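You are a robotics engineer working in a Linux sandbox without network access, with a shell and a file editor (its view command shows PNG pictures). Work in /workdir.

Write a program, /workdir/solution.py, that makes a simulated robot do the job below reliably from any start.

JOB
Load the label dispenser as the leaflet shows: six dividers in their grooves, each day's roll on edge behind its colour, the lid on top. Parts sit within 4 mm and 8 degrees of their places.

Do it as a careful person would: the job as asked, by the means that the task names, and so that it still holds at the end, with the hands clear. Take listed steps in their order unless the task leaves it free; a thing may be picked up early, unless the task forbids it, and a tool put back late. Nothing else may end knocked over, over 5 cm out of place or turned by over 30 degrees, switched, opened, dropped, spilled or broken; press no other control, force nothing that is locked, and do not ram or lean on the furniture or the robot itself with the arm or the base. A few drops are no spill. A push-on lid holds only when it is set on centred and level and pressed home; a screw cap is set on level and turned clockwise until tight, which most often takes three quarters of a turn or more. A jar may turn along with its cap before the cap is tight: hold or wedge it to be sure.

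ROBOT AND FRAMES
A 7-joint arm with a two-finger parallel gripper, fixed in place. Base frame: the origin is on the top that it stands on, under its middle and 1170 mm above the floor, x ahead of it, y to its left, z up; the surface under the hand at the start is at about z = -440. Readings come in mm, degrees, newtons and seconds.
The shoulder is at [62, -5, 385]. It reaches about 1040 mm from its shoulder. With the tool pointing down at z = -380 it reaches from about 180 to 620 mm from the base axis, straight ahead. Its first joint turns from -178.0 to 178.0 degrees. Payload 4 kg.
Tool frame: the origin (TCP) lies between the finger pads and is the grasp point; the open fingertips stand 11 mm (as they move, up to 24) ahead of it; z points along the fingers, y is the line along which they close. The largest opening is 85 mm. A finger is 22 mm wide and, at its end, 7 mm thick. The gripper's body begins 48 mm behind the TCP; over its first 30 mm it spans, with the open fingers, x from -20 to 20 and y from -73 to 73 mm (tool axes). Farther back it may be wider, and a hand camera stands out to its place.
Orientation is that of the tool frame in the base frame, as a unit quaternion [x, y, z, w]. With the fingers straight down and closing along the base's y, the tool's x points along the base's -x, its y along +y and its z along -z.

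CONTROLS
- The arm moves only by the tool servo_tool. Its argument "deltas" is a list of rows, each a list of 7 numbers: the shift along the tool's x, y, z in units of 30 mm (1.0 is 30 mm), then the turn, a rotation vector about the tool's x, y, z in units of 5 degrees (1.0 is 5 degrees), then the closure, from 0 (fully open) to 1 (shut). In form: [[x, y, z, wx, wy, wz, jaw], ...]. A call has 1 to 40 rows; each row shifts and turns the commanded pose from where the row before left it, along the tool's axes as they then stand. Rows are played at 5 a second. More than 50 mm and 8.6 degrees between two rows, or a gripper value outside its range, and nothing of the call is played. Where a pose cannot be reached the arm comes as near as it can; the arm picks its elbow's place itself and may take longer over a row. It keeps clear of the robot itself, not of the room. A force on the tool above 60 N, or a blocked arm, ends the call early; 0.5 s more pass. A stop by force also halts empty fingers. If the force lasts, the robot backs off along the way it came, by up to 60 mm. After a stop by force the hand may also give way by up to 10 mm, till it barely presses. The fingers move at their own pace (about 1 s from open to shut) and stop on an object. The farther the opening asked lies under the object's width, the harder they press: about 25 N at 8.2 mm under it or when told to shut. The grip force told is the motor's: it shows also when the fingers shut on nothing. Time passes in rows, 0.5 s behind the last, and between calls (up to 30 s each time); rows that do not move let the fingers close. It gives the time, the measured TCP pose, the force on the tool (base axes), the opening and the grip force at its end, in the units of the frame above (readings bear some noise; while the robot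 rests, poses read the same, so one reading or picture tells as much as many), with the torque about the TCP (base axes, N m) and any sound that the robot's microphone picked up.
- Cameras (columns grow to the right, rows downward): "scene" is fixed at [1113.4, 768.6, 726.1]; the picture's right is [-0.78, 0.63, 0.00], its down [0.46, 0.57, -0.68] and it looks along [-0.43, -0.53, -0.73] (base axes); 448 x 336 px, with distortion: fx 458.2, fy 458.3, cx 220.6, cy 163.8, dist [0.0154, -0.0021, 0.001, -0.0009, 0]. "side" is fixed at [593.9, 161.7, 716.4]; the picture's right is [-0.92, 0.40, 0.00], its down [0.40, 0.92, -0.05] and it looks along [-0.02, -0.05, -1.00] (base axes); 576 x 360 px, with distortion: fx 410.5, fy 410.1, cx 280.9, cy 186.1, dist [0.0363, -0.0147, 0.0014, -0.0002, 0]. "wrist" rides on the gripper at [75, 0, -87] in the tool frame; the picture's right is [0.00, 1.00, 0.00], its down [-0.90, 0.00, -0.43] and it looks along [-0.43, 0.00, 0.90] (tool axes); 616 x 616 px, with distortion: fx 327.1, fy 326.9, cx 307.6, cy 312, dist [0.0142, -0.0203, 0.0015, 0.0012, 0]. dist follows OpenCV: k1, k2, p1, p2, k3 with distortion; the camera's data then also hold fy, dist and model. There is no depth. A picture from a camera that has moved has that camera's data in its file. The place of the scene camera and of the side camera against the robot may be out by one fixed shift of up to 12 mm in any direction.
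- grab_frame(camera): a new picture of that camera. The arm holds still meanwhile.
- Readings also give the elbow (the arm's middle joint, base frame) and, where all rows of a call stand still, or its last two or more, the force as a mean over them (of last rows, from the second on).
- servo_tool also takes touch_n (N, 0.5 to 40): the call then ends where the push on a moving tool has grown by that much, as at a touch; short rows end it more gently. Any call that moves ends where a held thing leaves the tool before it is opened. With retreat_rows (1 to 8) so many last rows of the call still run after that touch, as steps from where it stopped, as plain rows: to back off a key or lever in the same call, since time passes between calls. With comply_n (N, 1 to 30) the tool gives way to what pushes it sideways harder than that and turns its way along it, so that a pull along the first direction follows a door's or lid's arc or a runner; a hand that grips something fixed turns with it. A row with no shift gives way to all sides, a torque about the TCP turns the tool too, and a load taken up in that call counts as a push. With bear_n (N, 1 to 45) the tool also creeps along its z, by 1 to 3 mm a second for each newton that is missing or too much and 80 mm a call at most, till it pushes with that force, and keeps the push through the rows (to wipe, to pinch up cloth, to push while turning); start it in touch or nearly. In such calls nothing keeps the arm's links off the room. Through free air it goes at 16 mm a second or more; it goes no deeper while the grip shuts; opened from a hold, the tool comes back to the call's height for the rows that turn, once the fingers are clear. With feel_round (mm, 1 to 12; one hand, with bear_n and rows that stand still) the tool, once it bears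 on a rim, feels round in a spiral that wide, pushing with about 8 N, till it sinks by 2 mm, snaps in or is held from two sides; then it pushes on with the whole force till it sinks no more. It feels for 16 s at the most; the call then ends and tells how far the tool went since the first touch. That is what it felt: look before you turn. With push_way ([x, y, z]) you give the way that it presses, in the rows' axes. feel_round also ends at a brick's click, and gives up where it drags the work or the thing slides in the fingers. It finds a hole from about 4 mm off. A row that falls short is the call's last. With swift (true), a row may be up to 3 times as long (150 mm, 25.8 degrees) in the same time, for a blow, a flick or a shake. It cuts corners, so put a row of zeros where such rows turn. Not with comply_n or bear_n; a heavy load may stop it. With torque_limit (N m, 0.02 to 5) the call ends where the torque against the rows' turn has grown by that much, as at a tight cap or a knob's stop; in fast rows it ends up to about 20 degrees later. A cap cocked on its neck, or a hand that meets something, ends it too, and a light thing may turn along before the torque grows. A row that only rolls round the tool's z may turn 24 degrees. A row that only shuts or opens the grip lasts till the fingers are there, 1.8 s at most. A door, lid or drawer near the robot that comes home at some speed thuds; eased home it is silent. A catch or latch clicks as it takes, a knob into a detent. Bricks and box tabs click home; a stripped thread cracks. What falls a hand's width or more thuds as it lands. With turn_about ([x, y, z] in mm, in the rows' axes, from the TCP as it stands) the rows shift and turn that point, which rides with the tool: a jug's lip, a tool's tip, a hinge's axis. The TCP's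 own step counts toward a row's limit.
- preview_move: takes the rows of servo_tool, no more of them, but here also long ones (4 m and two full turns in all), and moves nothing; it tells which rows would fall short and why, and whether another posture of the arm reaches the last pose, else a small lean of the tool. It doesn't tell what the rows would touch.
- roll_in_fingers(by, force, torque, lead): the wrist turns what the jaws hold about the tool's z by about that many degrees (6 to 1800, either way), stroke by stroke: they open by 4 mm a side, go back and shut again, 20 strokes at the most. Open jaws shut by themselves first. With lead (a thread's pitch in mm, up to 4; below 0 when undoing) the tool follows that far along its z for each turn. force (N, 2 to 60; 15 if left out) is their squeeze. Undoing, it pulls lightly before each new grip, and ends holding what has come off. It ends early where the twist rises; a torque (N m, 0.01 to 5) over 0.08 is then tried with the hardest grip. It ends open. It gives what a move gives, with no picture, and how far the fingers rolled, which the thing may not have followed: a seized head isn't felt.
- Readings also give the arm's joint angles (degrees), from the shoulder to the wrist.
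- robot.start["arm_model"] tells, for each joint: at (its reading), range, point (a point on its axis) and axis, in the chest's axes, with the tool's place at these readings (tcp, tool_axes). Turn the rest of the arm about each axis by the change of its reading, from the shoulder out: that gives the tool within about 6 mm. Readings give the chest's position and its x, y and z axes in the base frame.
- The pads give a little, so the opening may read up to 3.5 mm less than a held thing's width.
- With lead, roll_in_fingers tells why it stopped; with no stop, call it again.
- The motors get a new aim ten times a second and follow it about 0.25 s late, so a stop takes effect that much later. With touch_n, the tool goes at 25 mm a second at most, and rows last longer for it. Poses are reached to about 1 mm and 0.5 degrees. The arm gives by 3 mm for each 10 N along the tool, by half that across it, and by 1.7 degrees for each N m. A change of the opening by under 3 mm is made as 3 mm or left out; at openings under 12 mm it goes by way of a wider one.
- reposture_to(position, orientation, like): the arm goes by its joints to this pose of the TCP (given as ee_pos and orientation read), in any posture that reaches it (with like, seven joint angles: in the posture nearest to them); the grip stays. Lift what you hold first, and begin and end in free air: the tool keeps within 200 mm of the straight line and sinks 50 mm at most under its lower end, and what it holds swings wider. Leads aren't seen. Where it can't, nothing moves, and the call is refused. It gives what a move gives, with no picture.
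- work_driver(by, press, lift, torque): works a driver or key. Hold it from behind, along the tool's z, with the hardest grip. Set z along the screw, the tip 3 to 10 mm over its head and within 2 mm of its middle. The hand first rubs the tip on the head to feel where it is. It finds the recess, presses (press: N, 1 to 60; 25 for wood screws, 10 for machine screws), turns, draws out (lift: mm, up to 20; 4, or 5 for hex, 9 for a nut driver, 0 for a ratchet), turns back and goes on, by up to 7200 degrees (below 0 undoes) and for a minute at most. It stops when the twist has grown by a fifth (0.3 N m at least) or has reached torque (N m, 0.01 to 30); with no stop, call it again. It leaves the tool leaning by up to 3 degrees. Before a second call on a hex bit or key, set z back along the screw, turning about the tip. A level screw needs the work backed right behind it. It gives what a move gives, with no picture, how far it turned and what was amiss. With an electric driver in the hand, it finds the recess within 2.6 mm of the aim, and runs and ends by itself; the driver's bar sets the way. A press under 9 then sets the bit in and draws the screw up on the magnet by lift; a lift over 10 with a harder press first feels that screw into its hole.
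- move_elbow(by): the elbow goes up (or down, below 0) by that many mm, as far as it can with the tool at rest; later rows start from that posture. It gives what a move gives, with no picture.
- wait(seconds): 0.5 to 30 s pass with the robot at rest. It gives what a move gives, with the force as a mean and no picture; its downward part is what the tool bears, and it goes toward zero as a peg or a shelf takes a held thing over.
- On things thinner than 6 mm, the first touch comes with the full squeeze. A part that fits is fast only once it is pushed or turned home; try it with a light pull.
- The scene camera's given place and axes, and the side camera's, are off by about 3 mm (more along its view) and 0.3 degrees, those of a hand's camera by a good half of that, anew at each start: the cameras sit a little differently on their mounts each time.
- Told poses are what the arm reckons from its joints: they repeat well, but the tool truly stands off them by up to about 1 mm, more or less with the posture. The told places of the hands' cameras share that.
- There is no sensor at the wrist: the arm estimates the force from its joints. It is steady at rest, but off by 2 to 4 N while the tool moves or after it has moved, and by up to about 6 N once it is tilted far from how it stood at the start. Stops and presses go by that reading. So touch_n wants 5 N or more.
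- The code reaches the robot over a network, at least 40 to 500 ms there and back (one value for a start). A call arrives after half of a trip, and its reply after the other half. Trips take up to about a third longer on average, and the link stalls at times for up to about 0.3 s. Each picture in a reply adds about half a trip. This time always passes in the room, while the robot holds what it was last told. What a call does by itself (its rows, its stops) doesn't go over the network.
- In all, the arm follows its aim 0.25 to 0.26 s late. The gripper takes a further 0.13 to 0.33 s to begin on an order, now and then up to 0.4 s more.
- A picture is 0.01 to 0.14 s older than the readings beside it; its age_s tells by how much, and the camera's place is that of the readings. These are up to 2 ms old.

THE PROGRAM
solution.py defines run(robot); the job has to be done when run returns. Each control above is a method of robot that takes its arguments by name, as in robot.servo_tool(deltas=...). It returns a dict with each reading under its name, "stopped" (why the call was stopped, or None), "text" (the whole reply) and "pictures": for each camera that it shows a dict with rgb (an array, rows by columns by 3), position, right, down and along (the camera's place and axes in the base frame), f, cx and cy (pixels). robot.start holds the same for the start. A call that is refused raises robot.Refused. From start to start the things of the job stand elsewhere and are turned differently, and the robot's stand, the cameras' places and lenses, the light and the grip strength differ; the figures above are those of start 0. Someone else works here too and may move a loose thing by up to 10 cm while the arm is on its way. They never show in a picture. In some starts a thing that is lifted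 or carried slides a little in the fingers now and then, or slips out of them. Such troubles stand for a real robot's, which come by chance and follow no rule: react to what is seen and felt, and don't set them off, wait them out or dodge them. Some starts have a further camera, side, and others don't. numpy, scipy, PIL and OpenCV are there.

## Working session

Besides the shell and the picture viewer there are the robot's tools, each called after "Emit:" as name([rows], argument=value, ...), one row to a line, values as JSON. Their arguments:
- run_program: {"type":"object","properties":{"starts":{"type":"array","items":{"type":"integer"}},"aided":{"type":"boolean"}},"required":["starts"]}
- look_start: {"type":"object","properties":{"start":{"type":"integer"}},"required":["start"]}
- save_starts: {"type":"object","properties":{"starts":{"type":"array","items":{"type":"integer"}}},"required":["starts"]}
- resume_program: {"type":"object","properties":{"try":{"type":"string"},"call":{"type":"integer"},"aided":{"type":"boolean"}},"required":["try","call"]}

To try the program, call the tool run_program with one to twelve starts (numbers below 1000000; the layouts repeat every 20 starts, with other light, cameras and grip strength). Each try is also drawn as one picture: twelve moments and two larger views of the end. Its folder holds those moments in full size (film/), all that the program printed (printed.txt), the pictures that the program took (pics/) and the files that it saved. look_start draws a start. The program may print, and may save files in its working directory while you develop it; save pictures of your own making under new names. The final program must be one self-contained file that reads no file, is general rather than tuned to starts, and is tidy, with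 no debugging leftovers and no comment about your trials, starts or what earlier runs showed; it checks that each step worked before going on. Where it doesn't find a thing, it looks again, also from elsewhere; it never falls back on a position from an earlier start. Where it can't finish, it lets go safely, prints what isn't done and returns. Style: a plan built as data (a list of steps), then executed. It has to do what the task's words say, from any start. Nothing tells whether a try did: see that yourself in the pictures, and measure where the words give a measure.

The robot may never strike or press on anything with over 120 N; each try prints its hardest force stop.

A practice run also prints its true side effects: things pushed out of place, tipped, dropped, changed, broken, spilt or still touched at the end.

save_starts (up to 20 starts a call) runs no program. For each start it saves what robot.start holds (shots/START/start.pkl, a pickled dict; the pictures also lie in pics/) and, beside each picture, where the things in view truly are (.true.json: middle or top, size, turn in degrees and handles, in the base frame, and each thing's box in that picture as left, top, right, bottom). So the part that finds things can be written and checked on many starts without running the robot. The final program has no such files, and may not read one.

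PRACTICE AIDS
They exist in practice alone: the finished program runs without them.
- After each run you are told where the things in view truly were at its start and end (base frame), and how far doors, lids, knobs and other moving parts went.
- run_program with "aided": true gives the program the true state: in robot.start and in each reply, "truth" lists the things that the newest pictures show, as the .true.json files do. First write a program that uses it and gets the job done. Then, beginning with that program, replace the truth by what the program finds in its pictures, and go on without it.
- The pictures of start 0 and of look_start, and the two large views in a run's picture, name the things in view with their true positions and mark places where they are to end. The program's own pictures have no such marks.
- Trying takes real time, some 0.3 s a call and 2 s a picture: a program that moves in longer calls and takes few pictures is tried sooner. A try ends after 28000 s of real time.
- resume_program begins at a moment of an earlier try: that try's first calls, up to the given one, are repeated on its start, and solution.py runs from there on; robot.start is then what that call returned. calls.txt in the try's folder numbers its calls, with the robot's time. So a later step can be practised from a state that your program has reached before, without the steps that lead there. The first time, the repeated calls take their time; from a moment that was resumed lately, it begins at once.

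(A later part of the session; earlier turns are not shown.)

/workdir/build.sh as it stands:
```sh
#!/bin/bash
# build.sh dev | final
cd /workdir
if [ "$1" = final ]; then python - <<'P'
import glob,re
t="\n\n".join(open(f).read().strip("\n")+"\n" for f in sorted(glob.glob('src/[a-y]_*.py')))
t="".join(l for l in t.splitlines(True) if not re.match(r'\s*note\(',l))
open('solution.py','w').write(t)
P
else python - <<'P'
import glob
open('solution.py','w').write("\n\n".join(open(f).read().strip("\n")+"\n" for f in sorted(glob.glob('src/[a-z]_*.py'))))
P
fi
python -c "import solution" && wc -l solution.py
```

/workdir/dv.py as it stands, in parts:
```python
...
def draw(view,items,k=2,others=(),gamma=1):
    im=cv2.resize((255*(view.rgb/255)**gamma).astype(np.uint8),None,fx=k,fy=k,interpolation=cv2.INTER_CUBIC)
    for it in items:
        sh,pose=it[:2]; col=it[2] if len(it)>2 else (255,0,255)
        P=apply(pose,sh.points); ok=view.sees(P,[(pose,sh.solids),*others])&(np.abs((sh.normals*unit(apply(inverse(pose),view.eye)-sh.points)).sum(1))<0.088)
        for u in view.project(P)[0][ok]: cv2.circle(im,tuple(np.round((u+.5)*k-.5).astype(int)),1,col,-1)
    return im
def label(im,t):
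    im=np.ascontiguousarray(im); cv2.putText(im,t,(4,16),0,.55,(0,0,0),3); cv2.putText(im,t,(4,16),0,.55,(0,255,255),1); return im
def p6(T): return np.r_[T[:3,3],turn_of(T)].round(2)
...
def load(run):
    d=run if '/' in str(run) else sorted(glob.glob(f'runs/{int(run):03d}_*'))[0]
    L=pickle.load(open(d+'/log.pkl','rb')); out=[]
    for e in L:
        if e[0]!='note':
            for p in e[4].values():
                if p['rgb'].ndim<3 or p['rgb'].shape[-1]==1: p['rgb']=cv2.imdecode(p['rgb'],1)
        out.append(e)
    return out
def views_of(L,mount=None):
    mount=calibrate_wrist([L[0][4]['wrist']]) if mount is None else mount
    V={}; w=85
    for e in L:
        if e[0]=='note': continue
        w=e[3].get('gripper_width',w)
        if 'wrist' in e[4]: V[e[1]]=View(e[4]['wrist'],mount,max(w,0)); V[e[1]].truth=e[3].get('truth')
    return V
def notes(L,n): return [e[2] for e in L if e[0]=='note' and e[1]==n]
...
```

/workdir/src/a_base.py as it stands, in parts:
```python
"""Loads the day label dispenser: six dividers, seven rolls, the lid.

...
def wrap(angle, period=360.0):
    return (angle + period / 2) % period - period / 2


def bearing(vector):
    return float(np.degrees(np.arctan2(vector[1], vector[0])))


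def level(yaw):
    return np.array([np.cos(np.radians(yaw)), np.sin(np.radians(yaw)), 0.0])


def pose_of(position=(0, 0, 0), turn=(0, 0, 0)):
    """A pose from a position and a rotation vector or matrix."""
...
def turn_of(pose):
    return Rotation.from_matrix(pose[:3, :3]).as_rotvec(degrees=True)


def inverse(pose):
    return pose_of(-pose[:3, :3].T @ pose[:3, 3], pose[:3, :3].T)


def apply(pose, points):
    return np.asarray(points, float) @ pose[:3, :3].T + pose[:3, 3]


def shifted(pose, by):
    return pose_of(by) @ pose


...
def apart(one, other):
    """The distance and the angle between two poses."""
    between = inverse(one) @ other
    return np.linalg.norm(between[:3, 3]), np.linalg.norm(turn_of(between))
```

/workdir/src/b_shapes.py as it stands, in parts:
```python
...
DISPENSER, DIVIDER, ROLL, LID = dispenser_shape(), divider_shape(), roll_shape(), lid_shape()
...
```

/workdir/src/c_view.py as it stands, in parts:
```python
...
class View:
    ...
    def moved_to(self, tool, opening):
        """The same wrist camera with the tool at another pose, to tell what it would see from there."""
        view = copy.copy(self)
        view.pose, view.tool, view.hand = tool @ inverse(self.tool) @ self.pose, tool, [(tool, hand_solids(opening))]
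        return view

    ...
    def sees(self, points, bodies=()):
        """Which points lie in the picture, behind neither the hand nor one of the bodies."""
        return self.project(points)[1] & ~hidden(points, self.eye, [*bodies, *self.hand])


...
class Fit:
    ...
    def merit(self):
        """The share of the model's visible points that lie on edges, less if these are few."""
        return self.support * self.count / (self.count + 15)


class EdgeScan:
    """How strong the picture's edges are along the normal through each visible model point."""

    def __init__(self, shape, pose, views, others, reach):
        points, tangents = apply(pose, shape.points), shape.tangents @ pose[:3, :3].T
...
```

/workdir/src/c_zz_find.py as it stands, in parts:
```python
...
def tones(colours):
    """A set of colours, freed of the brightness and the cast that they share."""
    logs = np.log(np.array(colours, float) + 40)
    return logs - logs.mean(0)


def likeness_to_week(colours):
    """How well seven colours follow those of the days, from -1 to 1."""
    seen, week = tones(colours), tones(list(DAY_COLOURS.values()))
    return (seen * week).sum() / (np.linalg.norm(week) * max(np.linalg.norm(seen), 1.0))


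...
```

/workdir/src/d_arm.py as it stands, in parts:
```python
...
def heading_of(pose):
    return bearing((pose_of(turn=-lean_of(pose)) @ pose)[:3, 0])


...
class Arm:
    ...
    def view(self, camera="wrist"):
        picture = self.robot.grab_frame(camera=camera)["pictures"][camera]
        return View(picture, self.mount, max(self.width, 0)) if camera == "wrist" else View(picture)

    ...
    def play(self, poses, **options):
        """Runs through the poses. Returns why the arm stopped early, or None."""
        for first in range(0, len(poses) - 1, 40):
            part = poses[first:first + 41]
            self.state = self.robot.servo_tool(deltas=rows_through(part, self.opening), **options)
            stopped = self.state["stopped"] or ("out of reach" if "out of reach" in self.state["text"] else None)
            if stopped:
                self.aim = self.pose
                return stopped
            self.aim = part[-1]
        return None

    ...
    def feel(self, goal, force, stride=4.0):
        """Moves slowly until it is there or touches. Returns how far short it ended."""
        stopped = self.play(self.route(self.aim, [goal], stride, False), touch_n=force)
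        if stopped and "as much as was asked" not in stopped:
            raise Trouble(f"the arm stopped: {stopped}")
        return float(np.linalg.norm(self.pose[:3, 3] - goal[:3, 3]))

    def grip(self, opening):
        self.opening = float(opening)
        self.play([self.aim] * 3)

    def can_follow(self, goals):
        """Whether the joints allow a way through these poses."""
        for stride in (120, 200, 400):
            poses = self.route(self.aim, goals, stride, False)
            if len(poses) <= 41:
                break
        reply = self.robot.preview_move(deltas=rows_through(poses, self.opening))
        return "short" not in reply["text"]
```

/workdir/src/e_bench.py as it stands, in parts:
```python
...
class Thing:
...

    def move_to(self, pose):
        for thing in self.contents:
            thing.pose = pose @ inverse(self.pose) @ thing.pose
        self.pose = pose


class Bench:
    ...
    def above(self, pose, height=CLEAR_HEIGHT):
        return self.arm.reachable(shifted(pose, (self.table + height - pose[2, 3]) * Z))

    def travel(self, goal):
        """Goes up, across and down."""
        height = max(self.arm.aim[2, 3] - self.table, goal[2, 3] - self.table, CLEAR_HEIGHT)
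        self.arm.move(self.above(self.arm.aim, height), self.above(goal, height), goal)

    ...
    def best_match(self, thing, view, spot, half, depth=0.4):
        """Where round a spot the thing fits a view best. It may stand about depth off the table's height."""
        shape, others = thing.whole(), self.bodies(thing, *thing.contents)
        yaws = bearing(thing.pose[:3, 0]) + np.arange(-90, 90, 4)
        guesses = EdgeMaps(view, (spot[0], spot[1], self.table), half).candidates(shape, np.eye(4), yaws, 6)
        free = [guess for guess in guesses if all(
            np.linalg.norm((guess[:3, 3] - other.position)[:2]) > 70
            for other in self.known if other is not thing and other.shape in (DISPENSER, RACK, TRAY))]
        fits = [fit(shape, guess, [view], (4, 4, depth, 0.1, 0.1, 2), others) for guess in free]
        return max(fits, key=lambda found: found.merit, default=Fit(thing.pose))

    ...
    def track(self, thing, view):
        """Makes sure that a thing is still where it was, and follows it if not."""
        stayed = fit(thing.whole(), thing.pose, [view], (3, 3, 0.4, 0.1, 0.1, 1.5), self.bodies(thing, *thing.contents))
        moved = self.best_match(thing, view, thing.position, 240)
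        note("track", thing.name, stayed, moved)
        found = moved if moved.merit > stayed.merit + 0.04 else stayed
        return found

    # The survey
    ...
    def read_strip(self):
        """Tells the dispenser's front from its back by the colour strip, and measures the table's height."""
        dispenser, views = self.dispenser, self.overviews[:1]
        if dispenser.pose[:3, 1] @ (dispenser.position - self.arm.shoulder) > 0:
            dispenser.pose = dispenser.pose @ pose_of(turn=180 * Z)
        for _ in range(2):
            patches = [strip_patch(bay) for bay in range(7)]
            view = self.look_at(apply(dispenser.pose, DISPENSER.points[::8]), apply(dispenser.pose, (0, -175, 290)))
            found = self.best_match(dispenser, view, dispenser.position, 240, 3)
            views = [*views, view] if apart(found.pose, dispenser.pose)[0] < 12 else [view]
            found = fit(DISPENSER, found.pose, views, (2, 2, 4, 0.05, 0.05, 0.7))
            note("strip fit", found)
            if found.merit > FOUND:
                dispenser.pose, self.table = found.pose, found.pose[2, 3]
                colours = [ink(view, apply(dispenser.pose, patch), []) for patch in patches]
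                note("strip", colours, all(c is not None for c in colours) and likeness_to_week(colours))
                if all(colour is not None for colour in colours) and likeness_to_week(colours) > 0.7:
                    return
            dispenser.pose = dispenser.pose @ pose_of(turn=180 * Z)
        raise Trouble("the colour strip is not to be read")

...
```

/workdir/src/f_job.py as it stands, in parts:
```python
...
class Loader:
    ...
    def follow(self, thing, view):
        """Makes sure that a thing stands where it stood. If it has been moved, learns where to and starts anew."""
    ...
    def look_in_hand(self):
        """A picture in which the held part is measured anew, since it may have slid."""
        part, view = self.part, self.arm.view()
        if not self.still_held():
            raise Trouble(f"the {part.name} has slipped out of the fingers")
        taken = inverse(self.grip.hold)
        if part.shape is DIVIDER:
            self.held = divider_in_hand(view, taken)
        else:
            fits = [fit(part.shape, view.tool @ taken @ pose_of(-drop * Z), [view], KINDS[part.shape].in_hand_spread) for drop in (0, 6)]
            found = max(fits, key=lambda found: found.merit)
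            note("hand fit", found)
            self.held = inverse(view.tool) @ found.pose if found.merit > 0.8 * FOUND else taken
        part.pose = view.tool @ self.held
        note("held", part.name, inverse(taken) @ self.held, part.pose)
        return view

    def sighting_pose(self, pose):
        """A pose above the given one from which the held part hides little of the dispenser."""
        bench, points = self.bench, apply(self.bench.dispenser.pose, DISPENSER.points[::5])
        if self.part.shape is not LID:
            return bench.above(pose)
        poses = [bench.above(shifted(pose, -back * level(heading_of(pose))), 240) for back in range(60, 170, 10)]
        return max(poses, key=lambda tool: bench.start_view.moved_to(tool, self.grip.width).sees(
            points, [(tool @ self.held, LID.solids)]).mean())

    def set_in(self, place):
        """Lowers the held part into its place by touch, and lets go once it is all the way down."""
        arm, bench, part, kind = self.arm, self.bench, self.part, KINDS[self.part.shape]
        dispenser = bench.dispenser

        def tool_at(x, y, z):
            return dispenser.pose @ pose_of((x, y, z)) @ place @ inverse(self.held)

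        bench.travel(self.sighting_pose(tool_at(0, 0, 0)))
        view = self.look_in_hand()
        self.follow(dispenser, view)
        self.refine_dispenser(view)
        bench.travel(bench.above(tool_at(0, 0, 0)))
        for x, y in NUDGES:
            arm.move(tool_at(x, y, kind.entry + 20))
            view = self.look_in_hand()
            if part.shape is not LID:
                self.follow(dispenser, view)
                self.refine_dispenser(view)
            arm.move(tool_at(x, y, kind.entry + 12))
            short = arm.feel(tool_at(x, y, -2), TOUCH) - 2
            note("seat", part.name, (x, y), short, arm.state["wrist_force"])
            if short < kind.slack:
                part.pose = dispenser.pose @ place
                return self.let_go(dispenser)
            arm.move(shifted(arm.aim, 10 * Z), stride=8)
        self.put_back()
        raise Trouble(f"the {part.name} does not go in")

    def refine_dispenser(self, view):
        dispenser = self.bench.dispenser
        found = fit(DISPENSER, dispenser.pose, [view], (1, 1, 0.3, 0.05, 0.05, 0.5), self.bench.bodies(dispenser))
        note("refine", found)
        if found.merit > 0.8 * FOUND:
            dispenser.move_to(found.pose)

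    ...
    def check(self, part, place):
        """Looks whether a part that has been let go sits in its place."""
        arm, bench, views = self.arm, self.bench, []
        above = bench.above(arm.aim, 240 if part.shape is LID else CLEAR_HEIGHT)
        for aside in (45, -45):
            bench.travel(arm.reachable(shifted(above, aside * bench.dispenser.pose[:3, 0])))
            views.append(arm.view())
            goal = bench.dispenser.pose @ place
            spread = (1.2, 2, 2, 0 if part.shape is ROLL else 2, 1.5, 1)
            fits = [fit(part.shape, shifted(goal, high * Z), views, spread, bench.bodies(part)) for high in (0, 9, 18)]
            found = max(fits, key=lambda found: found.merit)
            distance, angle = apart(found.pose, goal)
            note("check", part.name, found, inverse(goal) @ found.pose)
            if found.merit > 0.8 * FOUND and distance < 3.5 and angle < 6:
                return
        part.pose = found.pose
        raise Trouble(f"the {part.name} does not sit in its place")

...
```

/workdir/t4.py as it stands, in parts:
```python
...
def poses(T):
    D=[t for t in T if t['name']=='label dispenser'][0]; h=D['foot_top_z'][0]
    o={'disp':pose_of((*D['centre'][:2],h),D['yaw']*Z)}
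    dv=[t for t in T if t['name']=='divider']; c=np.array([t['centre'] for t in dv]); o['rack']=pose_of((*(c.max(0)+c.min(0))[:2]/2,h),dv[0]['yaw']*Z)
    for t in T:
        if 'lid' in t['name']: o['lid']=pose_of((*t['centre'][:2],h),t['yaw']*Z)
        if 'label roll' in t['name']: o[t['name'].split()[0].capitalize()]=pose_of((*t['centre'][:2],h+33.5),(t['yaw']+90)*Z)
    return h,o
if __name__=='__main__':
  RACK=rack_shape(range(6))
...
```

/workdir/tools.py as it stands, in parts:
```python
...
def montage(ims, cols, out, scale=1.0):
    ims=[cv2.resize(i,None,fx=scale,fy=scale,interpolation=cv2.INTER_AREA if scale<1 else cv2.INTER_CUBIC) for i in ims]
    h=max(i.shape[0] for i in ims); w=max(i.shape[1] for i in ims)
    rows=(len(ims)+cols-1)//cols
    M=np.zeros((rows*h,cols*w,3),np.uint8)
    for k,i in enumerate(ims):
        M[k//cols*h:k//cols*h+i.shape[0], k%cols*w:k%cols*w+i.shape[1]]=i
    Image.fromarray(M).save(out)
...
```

```bash
cd /workdir && cat > lg.py <<'E'
from dv import *
import sys
def fmt(a):
    if isinstance(a,tuple) and a and isinstance(a[0],str) and a[0]=='fit': return f"<{a[2]:.2f} n{a[3]} {np.r_[a[1][:3,3],bearing(a[1][:3,0])].round(1).tolist()}>"
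    if isinstance(a,np.ndarray) and a.shape==(4,4): return str(p6(a).round(1).tolist())
    if isinstance(a,np.ndarray): return str(a.round(0).astype(int).tolist())
    if isinstance(a,(list,tuple)): return '['+' '.join(fmt(x) for x in a)+']'
    if isinstance(a,(float,np.floating)): return f'{a:.2f}'
    return str(a)
def raw(d): return pickle.load(open(d+'/log.pkl','rb'))
def show(d,lo=0,hi=9999,keys=None):
    for e in raw(d):
        if not lo<=e[1]<=hi: continue
        if e[0]=='note':
            if keys is None or e[2][0] in keys: print(e[1],*[fmt(a) for a in e[2]])
        elif e[0]=='preview_move':
            if 'short' in e[3]['text']: print(e[1],'PREVIEW',e[3]['text'][:200])
        elif e[0]!='start' and e[0]!='grab_frame' and ((e[3].get('stopped') and 'as much as' not in e[3]['stopped']) or 'sound' in e[3]['text'] or 'out of reach' in e[3]['text']):
            print(e[1],'>>',e[3].get('stopped'),[l[:160] for l in e[3]['text'].split('\n') if 'reach' in l or 'sound' in l])
if __name__=='__main__':
    d=glob.glob('runs/'+sys.argv[1].replace('/','_start'))[0]
    show(d,int(sys.argv[2]),int(sys.argv[3]),sys.argv[4].split(',') if len(sys.argv)>4 else None)
E
python lg.py 007/1 0 12; python lg.py 007/1 26 75 | cut -c1-260;  python lg.py 007/8 0 12; python -c "
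from dv import *
ims=[]
for d in ('runs/007_start1','runs/007_start8'):
    L=load(d); V=views_of(L)
    ims+=[label(V[k].rgb.astype(np.uint8),str(k)) for k in sorted(V)[1:5]]
montage(ims,4,'v/a.png',0.75)"
```

```text
0 step find the dispenser
3 first 14.02 <0.72 n734 [328.7, -38.8, -2.7, 39.9]>
5 second <0.71 n750 [327.9, -37.2, -2.1, 39.0]> <0.73 n1484 [327.9, -37.5, -2.5, 39.0]>
5 step read the colour strip
7 strip fit <0.75 n1483 [327.9, -37.4, -1.8, 39.0]>
7 strip [[87, 63, 37] [86, 64, 37] [77, 56, 31] [78, 58, 33] [74, 54, 31] [69, 51, 27] [69, 50, 27]] 0.06
9 strip fit <0.73 n2188 [327.6, -37.3, -2.1, -141.0]>
9 strip [[15, 12, 14] [42, 20, 0] [53, 16, 6] [32, 14, 2] [15, 23, 2] [80, 27, 5] [19, 10, 1]] 0.65
9 TROUBLE the colour strip is not to be read
11 strip fit <0.75 n1484 [327.9, -37.4, -1.6, 39.1]>
11 strip [[84, 61, 35] [86, 64, 37] [83, 61, 35] [80, 59, 34] [76, 56, 32] [72, 52, 28] [71, 51, 28]] 0.06
27 find tray <0.75 n1455 [532.2, 90.0, -1.1, 47.2]>
27 rolls [[219, 58, 52] [228, 137, 45] [46, 96, 181] [50, 151, 60] [144, 121, 16] [48, 43, 37] [125, 67, 36]] [[577.7, 9.6, 32.3, 0.1, -0.0, 47.2] [615.8, 50.7, 32.3, 0.1, -0.0, 47.2] [494.1, 48.8, 32.3, 0.1, -0.0, 47.2] [532.2, 89.9, 32.4, 0.1, -0.0, 47.2] [5
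27 week 0.94
27 step find the lid
27 guess lid <0.73 n278 [396.2, -144.9, -2.1, 45.3]>
29 find lid <0.71 n275 [395.9, -144.7, -2.3, 45.4]>
29 step find the dividers
29 guess rack <0.77 n920 [105.2, -236.7, -2.1, 12.2]>
31 find rack <0.74 n1120 [105.7, -236.8, -1.4, 11.9]>
31 step stand divider 1 in its groove
32 grip divider 17.75 15.00 [9, 2, 0] [7, 6, 0] -17.76 -27.47
34 track rack <0.75 n811 [104.8, -236.4, -1.2, 12.1]> <0.77 n612 [72.3, -243.2, -1.6, 12.1]>
36 track rack <0.75 n764 [105.1, -236.5, -0.7, 12.1]> <0.75 n764 [105.1, -236.4, -0.9, 12.1]>
36 part divider <0.72 n280 [185.8, -219.2, 35.4, 12.1]> <0.83 n115 [185.8, -219.1, 35.4, 12.1]>
38 down 0.44
39 gripped 2.70
42 held divider [0.0, 1.0, 0.0, 0.0, 0.0, 0.0] [265.3, -87.4, 130.7, 0.1, -0.1, 38.9]
42 track dispenser <0.74 n678 [327.1, -37.3, -2.0, 39.2]> <0.74 n678 [327.0, -37.3, -2.0, 39.2]>
42 refine <0.74 n678 [327.1, -37.3, -1.9, 39.2]>
45 held divider [0.0, 0.5, 0.2, 0.0, 0.0, 0.0] [265.0, -89.0, 70.9, 0.1, -0.0, 39.4]
45 track dispenser <0.74 n554 [326.8, -37.1, -1.2, 39.1]> <0.76 n439 [351.8, -16.4, -1.7, 39.0]>
45 refine <0.72 n554 [326.8, -37.1, -1.0, 39.1]>
47 seat divider [0 0] 1.08 [2.50 -0.50 1.90]
51 check divider <0.84 n152 [266.9, -88.8, 37.6, 39.8]> [1.1, -2.4, 3.8, -1.7, 0.3, 0.6]
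53 check divider <0.84 n304 [265.0, -87.7, 34.0, 39.2]> [0.3, -0.3, 0.3, -0.3, 0.0, 0.1]
53 step stand divider 2 in its groove
54 grip divider 15.42 12.00 [6, 1, 0] [5, 4, 0] -10.32 -34.17
56 track rack <0.72 n904 [104.8, -236.2, -1.2, 12.1]> <0.73 n904 [104.6, -236.1, -1.5, 12.1]>
58 track rack <0.74 n825 [104.6, -236.6, -0.8, 12.1]> <0.74 n825 [104.5, -236.5, -1.0, 12.1]>
58 part divider <0.77 n280 [152.8, -225.3, 34.8, 11.8]> <0.83 n114 [152.7, -225.3, 34.8, 11.8]>
60 down 0.78
61 gripped 2.70
64 held divider [0.0, 0.6, 0.0, 0.2, -0.0, 0.0] [288.9, -67.0, 130.0, -0.3, -0.3, 39.0]
64 track dispenser <0.80 n867 [327.4, -37.1, -0.7, 39.3]> <0.80 n871 [326.9, -37.1, -1.9, 39.2]>
64 refine <0.81 n711 [327.4, -37.2, -0.7, 39.2]>
67 held divider [0.0, 0.5, -0.0, 0.0, 0.0, 0.0] [290.1, -68.2, 71.4, -0.5, -0.4, 39.0]
67 track dispenser <0.77 n721 [327.2, -37.1, -1.0, 39.3]> <0.76 n721 [327.1, -37.0, -1.2, 39.3]>
67 refine <0.75 n594 [327.2, -37.1, -1.0, 39.3]>
69 seat divider [0 0] 0.08 [1.70 1.90 2.10]
73 check divider <0.80 n144 [290.2, -68.3, 33.9, 39.6]> [-0.2, -0.7, 0.1, -1.2, 0.1, 0.3]
73 step stand divider 3 in its groove
74 grip divider 15.98 12.00 [6, 1, 0] [5, 4, 0] -2.53 -39.82
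0 step find the dispenser
3 first -430.15 <0.75 n690 [624.6, 65.4, -437.9, -80.2]>
5 second <0.70 n750 [627.2, 68.4, -441.3, -81.1]> <0.77 n1442 [625.7, 68.0, -441.7, -80.1]>
5 step read the colour strip
7 strip fit <0.73 n1463 [628.6, 68.5, -441.3, 99.8]>
7 strip [[24, 21, 28] [62, 36, 2] [66, 17, 8] [45, 21, 7] [36, 44, 15] [124, 57, 27] [46, 31, 16]] 0.68
9 strip fit <0.78 n2136 [625.6, 67.8, -441.3, -80.1]>
9 strip [[87, 63, 37] [91, 66, 40] [98, 71, 42] [97, 71, 44] [94, 68, 41] [92, 69, 41] [96, 70, 42]] -0.03
9 TROUBLE the colour strip is not to be read
11 strip fit <0.73 n1462 [628.6, 68.5, -441.4, 99.8]>
11 strip [[25, 21, 25] [64, 37, 2] [68, 21, 10] [46, 23, 10] [39, 46, 16] [125, 57, 25] [50, 36, 22]] 0.59
```

View /workdir/v/a.png

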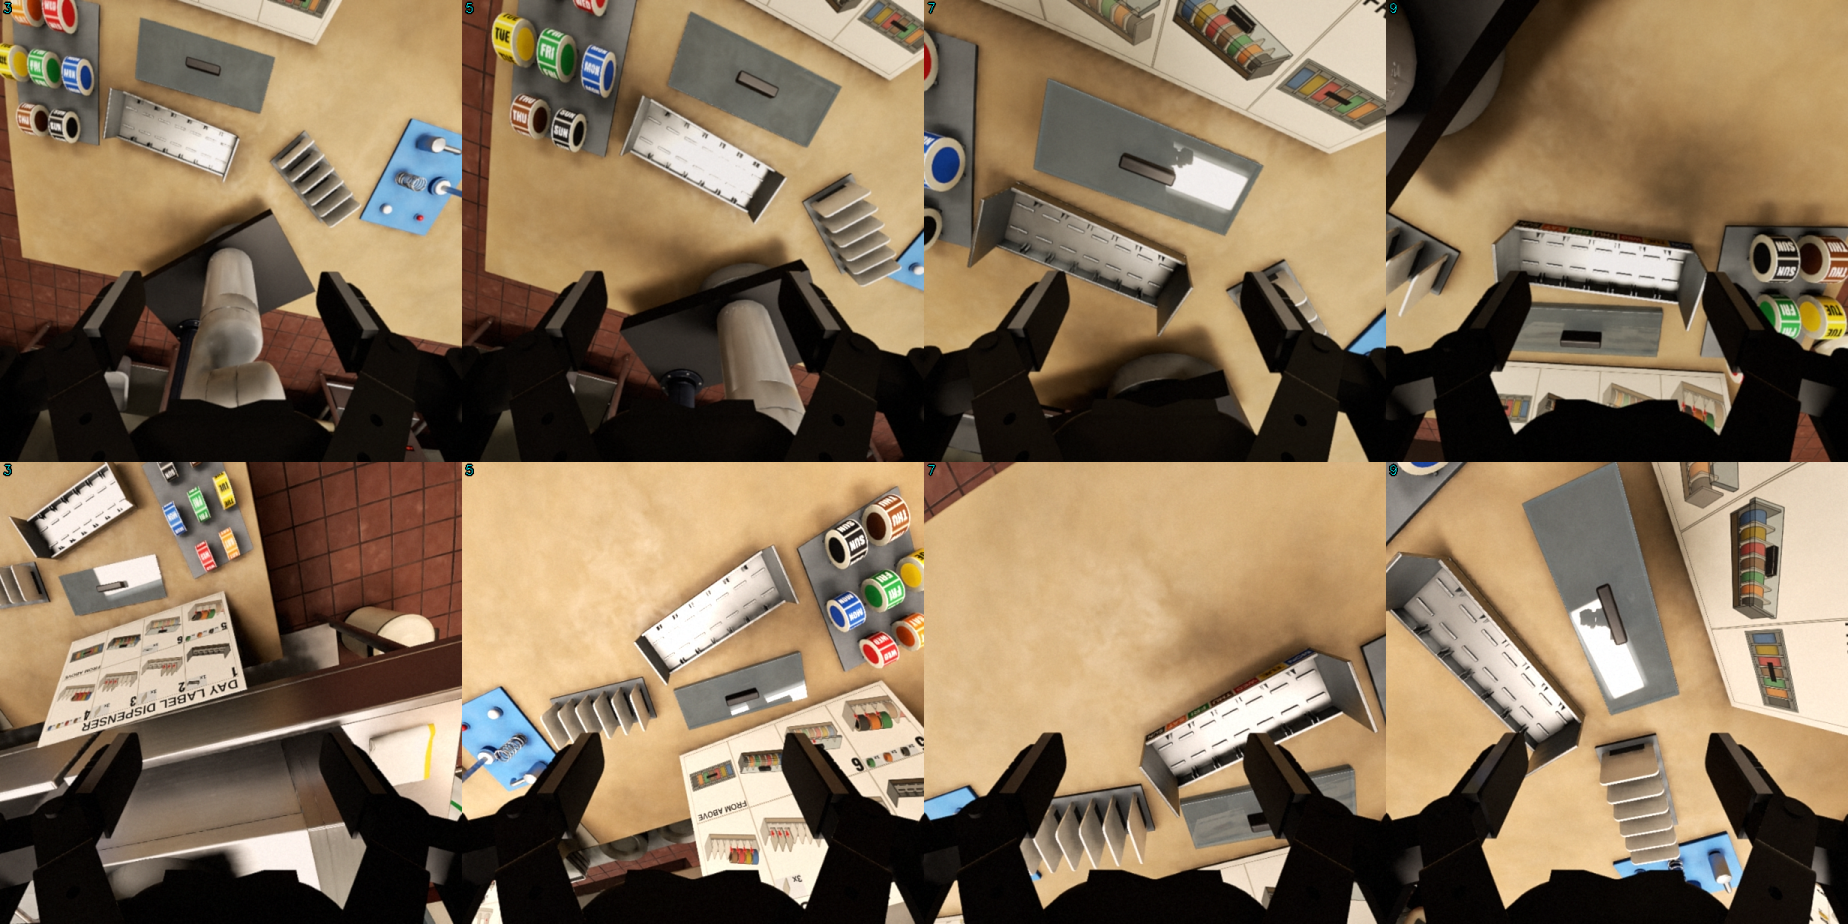

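```bash
cd /workdir && python lg.py 007/1 285 335 | cut -c1-200; echo; python lg.py 007/8 0 999 seat,TROUBLE,check,down,gripped| cut -c1-150 | grep -v "down\|gripped" | head -60
```

```text
285 down 0.87
286 gripped 54.70
289 hand fit <0.86 n163 [400.7, 21.6, 148.3, 38.9]>
289 held Sunday roll [-0.6, 0.0, 0.9, 0.0, -0.1, -0.1] [400.7, 21.6, 148.3, -0.1, 0.0, 38.9]
289 track dispenser <0.77 n443 [326.6, -38.0, -1.2, 39.0]> <0.77 n444 [326.3, -38.2, -1.9, 39.0]>
289 refine <0.89 n145 [326.7, -38.1, -1.2, 39.1]>
292 hand fit <0.84 n166 [401.2, 22.7, 115.5, 38.9]>
292 held Sunday roll [-0.5, 0.0, 0.8, -0.0, -0.1, -0.2] [401.2, 22.7, 115.5, -0.0, 0.1, 38.9]
292 track dispenser <0.77 n358 [326.8, -38.5, -1.2, 39.2]> <0.77 n357 [326.6, -38.6, -1.7, 39.3]>
292 refine <0.76 n90 [326.7, -38.3, -1.2, 39.2]>
294 seat Sunday roll [0 0] 0.25 [0.30 1.20 5.30]
298 check Sunday roll <0.76 n52 [402.1, 23.6, 35.6, 39.1]> [1.4, 0.3, 4.6, -0.0, 0.2, -0.1]
300 check Sunday roll <0.83 n181 [400.7, 22.2, 29.5, 39.0]> [-0.5, 0.1, -1.6, 0.0, 1.4, -0.2]
300 step put the lid on
301 grip lid 13.87 7.00 [0, 0, 0] [0, 0, 0] 68.69 47.25
303 track lid <0.83 n199 [395.0, -145.8, -2.1, 45.3]> <0.82 n199 [395.0, -145.8, -2.1, 45.4]>
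305 track lid <0.67 n168 [395.5, -145.6, -1.6, 45.6]> <0.69 n168 [395.6, -145.7, -1.7, 45.7]>
305 part lid <0.76 n367 [395.2, -145.5, -1.3, 45.4]> <0.70 n168 [395.2, -145.5, -1.3, 45.4]>
307 down 0.51
308 gripped 13.90
311 hand fit <0.67 n114 [280.3, -76.7, 195.6, 39.1]>
311 held lid [0.0, 0.0, -0.1, -0.2, 0.0, -0.2] [280.3, -76.7, 195.6, -0.3, 0.2, 39.1]
311 track dispenser <0.00 n0 [326.7, -38.3, -1.2, 39.2]> <0.00 n0 [326.7, -35.3, -2.3, 41.2]>
318 guess dispenser <0.78 n2075 [327.1, -38.5, -2.0, 39.1]>
320 find dispenser <0.79 n1920 [327.2, -38.7, -1.6, 39.2]>
320 TROUBLE the dispenser had to be looked for
321 grip lid 13.89 7.00 [0, 0, 0] [0, 0, 0] 68.87 47.34
323 track lid <0.83 n199 [395.4, -145.4, -1.5, 45.2]> <0.80 n198 [395.5, -145.5, -2.1, 45.4]>
325 track lid <0.16 n158 [390.6, -140.8, -1.4, 45.6]> <0.72 n133 [342.3, -188.8, -2.0, 45.1]>
325 TROUBLE the lid has been moved
327 grip lid 14.89 7.00 [0, 0, 0] [0, 0, 0] 78.87 47.34
329 track lid <0.81 n199 [343.2, -189.5, -1.9, 45.4]> <0.81 n199 [343.2, -189.6, -2.1, 45.5]>
331 track lid <0.70 n168 [342.9, -189.4, -1.4, 45.6]> <0.71 n168 [343.0, -189.4, -1.6, 45.7]>
331 part lid <0.77 n367 [343.0, -189.4, -1.4, 45.6]> <0.73 n168 [343.0, -189.4, -1.4, 45.6]>
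333 down 0.31
334 gripped 13.90

9 TROUBLE the colour strip is not to be read
13 TROUBLE the colour strip is not to be read
17 TROUBLE the colour strip is not to be read
21 TROUBLE the colour strip is not to be read
25 TROUBLE the colour strip is not to be read
47 seat divider [0 0] 0.10 [-0.20 -0.80 1.10]
51 check divider <0.74 n160 [641.4, -10.1, -401.2, 99.4]> [0.9, -2.2, 4.7, 3.8, 0.6, -0.5]
53 check divider <0.72 n302 [639.8, -11.3, -406.3, 99.7]> [0.0, -0.4, -0.4, 1.0, -0.2, -0.1]
69 seat divider [0 0] 16.22 [0.80 -0.60 1.10]
74 seat divider [0 0] 16.02 [0.60 0.20 0.80]
79 seat divider [0 1.50] 2.26 [3.20 0.80 1.00]
83 check divider <0.74 n160 [633.2, 20.0, -405.8, 100.0]> [0.2, 0.9, -0.3, 0.3, 0.1, 0.1]
99 seat divider [0 0] -0.68 [0.90 0.10 1.40]
103 check divider <0.78 n165 [630.2, 52.9, -400.3, 99.3]> [1.0, -1.6, 4.9, 4.1, 0.5, -0.6]
105 check divider <0.71 n288 [628.8, 51.8, -405.9, 99.7]> [0.1, -0.1, -0.6, 0.7, -0.3, -0.2]
121 seat divider [0 0] 1.30 [1.50 0.20 1.30]
125 check divider <0.82 n166 [623.3, 84.2, -401.1, 100.0]> [1.1, -0.8, 4.2, 0.3, 0.4, 0.1]
127 check divider <0.78 n322 [622.5, 83.4, -405.3, 99.9]> [0.4, 0.2, 0.1, -1.4, -0.2, -0.0]
143 seat divider [0 0] 0.16 [0.30 -0.50 1.10]
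147 check divider <0.61 n108 [616.7, 114.3, -405.5, 99.8]> [-0.3, 0.6, 0.2, 0.3, 0.2, -0.2]
163 seat divider [0 0] -0.67 [-0.30 0.40 3.70]
167 check divider <0.81 n125 [612.0, 146.6, -405.5, 99.9]> [0.0, -0.4, 0.2, -0.1, 0.4, -0.0]
183 seat Monday roll [0 0] -0.35 [-1.80 -0.30 4.30]
187 check Monday roll <0.94 n107 [642.8, -28.3, -406.5, 99.9]> [-1.0, -0.2, 1.3, -0.0, -0.2, 0.0]
203 seat Tuesday roll [0 0] 2.36 [-1.00 -0.90 0.80]
207 check Tuesday roll <0.88 n118 [636.8, 3.1, -406.9, 99.7]> [-0.5, 0.3, 1.4, 0.0, -0.4, -0.2]
223 seat Wednesday roll [0 0] 3.29 [-1.20 0.00 0.90]
227 check Wednesday roll <0.91 n92 [631.1, 33.8, -407.5, 99.9]> [-1.4, 0.5, 0.9, 0.0, -0.5, -0.1]
243 seat Thursday roll [0 0] 0.88 [-0.20 -0.60 1.30]
247 check Thursday roll <0.95 n93 [626.2, 66.2, -407.4, 99.7]> [-1.0, -0.1, 0.6, -0.0, -0.5, -0.2]
263 seat Friday roll [0 0] -0.28 [-0.40 1.20 2.60]
267 check Friday roll <0.69 n166 [619.5, 100.7, -408.2, 99.8]> [2.9, -0.0, -0.6, 0.0, -4.2, -0.1]
283 seat Saturday roll [0 0] 0.89 [0.00 -0.60 0.60]
287 check Saturday roll <0.93 n111 [613.5, 129.4, -406.4, 100.0]> [-0.8, 0.6, 2.0, 0.0, -0.1, 0.0]
303 seat Sunday roll [0 0] 0.49 [1.50 0.10 2.00]
307 check Sunday roll <0.66 n132 [605.1, 161.3, -409.3, 100.0]> [1.1, 3.3, -1.3, -0.0, -1.2, 0.0]
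309 check Sunday roll <0.67 n201 [605.2, 160.7, -408.8, 99.7]> [0.5, 3.4, -0.8, -0.0, 0.3, -0.2]
309 TROUBLE the Sunday roll does not sit in its place
325 seat Sunday roll [0 0] -0.06 [-1.00 -0.70 3.20]
329 check Sunday roll <0.94 n51 [605.6, 161.0, -408.6, 100.9]> [-0.0, -0.7, -0.6, -0.0, -0.2, 0.1]
349 TROUBLE the dispenser had to be looked for
369 TROUBLE the dispenser had to be looked for
389 TROUBLE the dispenser had to be looked for
409 TROUBLE the dispenser had to be looked for
429 TROUBLE the dispenser had to be looked for
```

```bash
cd /workdir && cat > ev.py <<'E'
from lg import *
def errs(d):
    T=None; out=[]
    for e in raw(d):
        if e[0]!='note':
            t=[t for t in e[3].get('truth') or [] if t['name']=='label dispenser']
            if t: T=t[0]
        elif e[2][0]=='refine' and T:
            _,p,s,n=e[2][1]; D=pose_of((*T['centre'][:2],T['foot_top_z'][0]),T['yaw']*Z)
            r=inverse(D)@p; out.append((e[1],s,n,*r[:3,3],wrap(bearing(r[:3,0]),180),*turn_of(p@pose_of(turn=-bearing(p[:3,0])*Z))[:2]))
    return np.array(out)
if __name__=='__main__':
    for a in sys.argv[1:]:
        d=glob.glob('runs/'+a.replace('/','_start'))[0]; E=errs(d)
        print(a); 
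        for k,nm in enumerate('call sup n x y z yaw'.split()): print(f'{nm:5}',*[f'{v:5.1f}' if k>2 else f'{v:5.2f}' if k==1 else f'{v:5.0f}' for v in E[:,k]])
E
python ev.py 007/8 007/1; python -c "
from lg import *
L=load('runs/007_start8'); V=views_of(L); ims=[]
for n in (67,261,298,301):
    f=[a for a in notes(L,n) if a[0]=='refine']
    if not f: print(n,sorted(V)); continue
    ims.append(label(draw(V[n],[(DISPENSER,f[0][1][1])],2)[200:800],str(n)))
montage(ims,2,'v/a.png',0.8)"
```

```text
007/8
call     42    45    64    67    72    77    94    97   116   119   138   141   158   161   178   181   198   201   218   221   238   241   258   261   278   281   298   301   320   323
sup    0.86  0.87  0.83  0.83  0.82  0.81  0.86  0.84  0.86  0.89  0.89  0.91  0.88  0.92  0.91  0.94  0.93  0.92  0.92  0.91  0.92  0.89  0.94  0.92  0.93  0.95  0.93  0.93  0.92  0.88
n       655   525   722   575   575   580   665   520   578   453   441   276   353   250   188   102   236   162   251   278   291   288   224   194   217   178   284   211   182   106
x       0.6   0.4   0.5   0.6   0.4   0.2   0.2   0.2   0.2   0.2   0.4   0.3   0.3   0.6   0.1   0.0   0.7   0.5   0.7   0.7   0.9   0.9   1.0   0.1   1.1   1.3   0.6   0.2   1.1   0.6
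y      -1.1  -0.8  -0.9  -0.9  -0.7  -0.9  -0.9  -1.0  -0.8  -0.5  -0.5  -0.4  -0.3  -0.5  -0.9  -1.0  -1.2  -1.1  -1.2  -1.0  -0.8  -1.0  -0.3  -0.4  -0.5  -0.2  -0.3  -0.1   0.2   0.0
z      -0.8  -0.8  -0.8  -0.9  -0.8  -0.4  -0.5  -0.2  -0.2  -0.3  -0.2  -0.6  -0.3  -0.6  -0.6  -0.3  -0.7  -0.7  -0.8  -0.8  -0.1  -0.5  -0.4  -0.1  -0.6  -0.9  -0.7  -0.5  -0.1  -0.3
yaw    -0.1  -0.1  -0.1  -0.1  -0.1  -0.1  -0.2  -0.1  -0.1  -0.1  -0.1  -0.1  -0.1  -0.0  -0.0  -0.1  -0.1  -0.1  -0.1  -0.1  -0.1  -0.1  -0.1  -0.1  -0.0  -0.0  -0.0  -0.1  -0.2  -0.2
007/1
call     42    45    64    67    84    87   104   107   124   127   144   147   152   169   172   189   192   209   212   229   232   249   252   269   272   289   292
sup    0.74  0.72  0.81  0.75  0.80  0.80  0.80  0.78  0.84  0.82  0.83  0.77  0.79  0.90  0.90  0.91  0.93  0.91  0.92  0.92  0.91  0.88  0.90  0.89  0.92  0.89  0.76
n       678   554   711   594   683   563   611   498   553   413   430   321   340   381   313   341   288   355   321   348   389   323   329   260   165   145    90
x       0.7   0.9   0.4   0.6  -0.2   0.1  -0.1   0.1   0.0  -0.4   0.0  -0.1  -0.1  -0.2  -0.0   1.5   1.1   0.9   1.0   0.8   0.8   0.9   0.8   0.6   0.7   0.9   1.0
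y       1.0   0.8   1.2   1.0   0.6   0.3   0.8   0.4   0.6   0.7   0.7   0.3   0.5   1.1   0.9   1.3   1.0   1.0   1.0   1.1   0.6   0.8   0.7   0.7   0.8   0.7   0.8
z      -1.9  -1.0  -0.7  -1.0  -0.8  -0.9  -1.2  -0.4  -0.9  -0.4  -1.0  -0.8  -0.8  -1.0  -0.7  -0.8  -1.0  -0.9  -1.0  -0.9  -1.1  -1.0  -1.1  -1.0  -0.9  -1.2  -1.2
yaw     0.2   0.1   0.2   0.3   0.3   0.3   0.1   0.3   0.0   0.1   0.0   0.1  -0.0  -0.0   0.0   0.0   0.0  -0.0  -0.0   0.0   0.1   0.1   0.1   0.1   0.2   0.1   0.2
```

View /workdir/v/a.png

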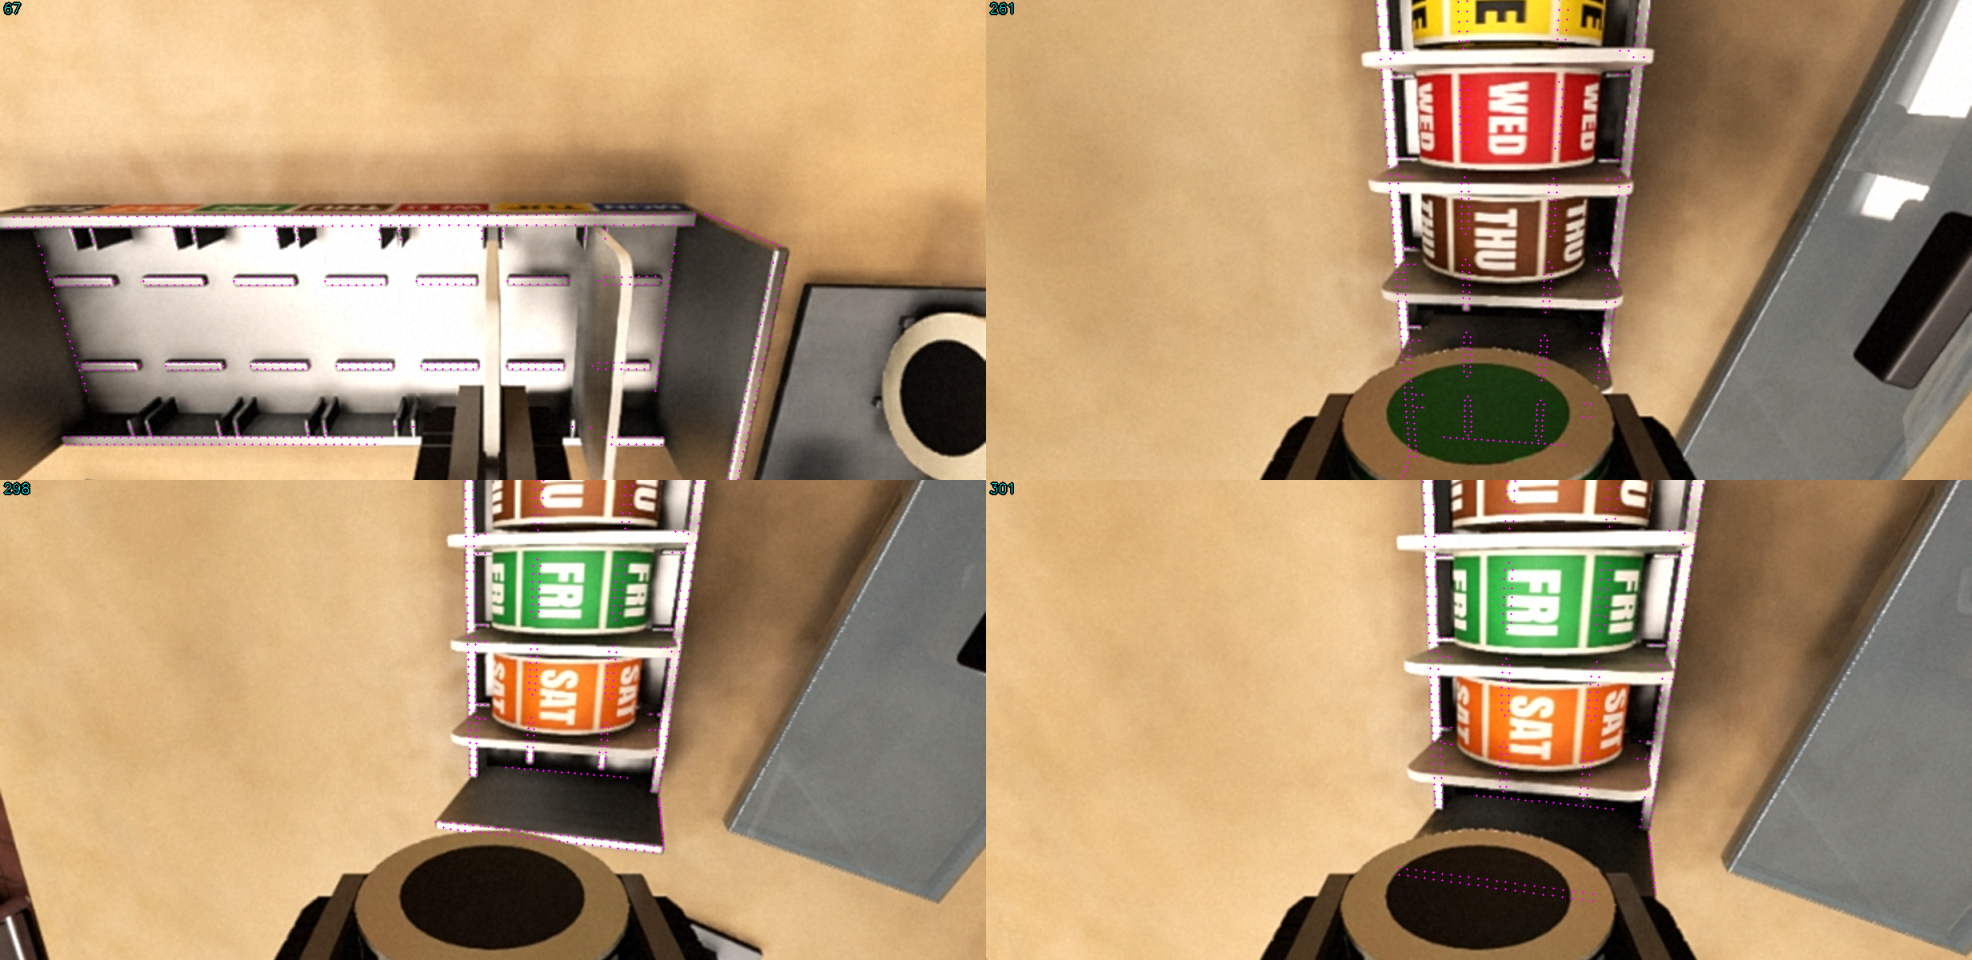

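```bash
cd /workdir && python - <<'E'
def sub(f,*pairs):
    s=open(f).read()
    for a,b in pairs:
        assert s.count(a)==1,(f,a,s.count(a))
        s=s.replace(a,b)
    open(f,'w').write(s)
sub('src/c_zz_find.py',("np.log(np.array(colours, float) + 40)","np.log(np.array(colours, float) + 0.35 * np.mean(colours))"))
sub('src/c_view.py',('''        return self.support * self.count / (self.count + 15)
''','''        return self.support * self.count / (self.count + 15)

    @property
    def evidence(self):
        """How many more of its points lie on edges than would by chance."""
        return (self.support - 0.4) * self.count
'''))
sub('src/e_bench.py',
("return max(fits, key=lambda found: found.merit, default=Fit(thing.pose))","return max(fits, key=lambda found: found.evidence, default=Fit(thing.pose))"),
('''        found = moved if moved.merit > stayed.merit + 0.04 else stayed
        return found
''','''        return moved if moved.merit > stayed.merit + 0.03 and moved.evidence > stayed.evidence else stayed
'''),
("likeness_to_week(colours) > 0.7","likeness_to_week(colours) > 0.5"),
('''    def move_to(self, pose):
''','''    def move_to(self, pose):
        """Sets it down level at another pose, with all that stands in it."""
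        pose = pose_of(pose[:3, 3], bearing(pose[:3, 0]) * Z)
'''))
sub('src/f_job.py',
('''        bench, points = self.bench, apply(self.bench.dispenser.pose, DISPENSER.points[::5])
        if self.part.shape is not LID:
            return bench.above(pose)
        poses = [bench.above(shifted(pose, -back * level(heading_of(pose))), 240) for back in range(60, 170, 10)]
        return max(poses, key=lambda tool: bench.start_view.moved_to(tool, self.grip.width).sees(
            points, [(tool @ self.held, LID.solids)]).mean())
''','''        if self.part.shape is not LID:
            return self.bench.above(pose)
        across = self.bench.dispenser.pose[:3, 1]
        across = across * np.sign(across @ (self.origin[1][:3, 3] - pose[:3, 3]))
        return self.bench.above(shifted(pose, (150 if abs(pose[:3, 1] @ across) > 0.7 else 100) * across), 240)
'''),
('''        self.follow(dispenser, view)
        self.refine_dispenser(view)
        bench.travel(bench.above(tool_at(0, 0, 0)))
''','''        known = dispenser.pose
        self.follow(dispenser, view)
        self.refine_dispenser(view)
        if part.shape is LID and apart(known, dispenser.pose)[0] < 4:
            dispenser.move_to(known)
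        bench.travel(bench.above(tool_at(0, 0, 0)))
'''),
('''            goal = bench.dispenser.pose @ place
            spread''','''            if part.shape is not LID:
                self.follow(bench.dispenser, views[-1])
                self.refine_dispenser(views[-1])
            goal = bench.dispenser.pose @ place
            spread'''),
('''            found = max(fits, key=lambda found: found.merit)
            distance, angle = apart(found.pose, goal)''','''            found = max(fits, key=lambda found: found.merit - 0.01 * apart(found.pose, goal)[0])
            distance, angle = apart(found.pose, goal)'''))
E
./build.sh dev
```

```text
1271 solution.py
```

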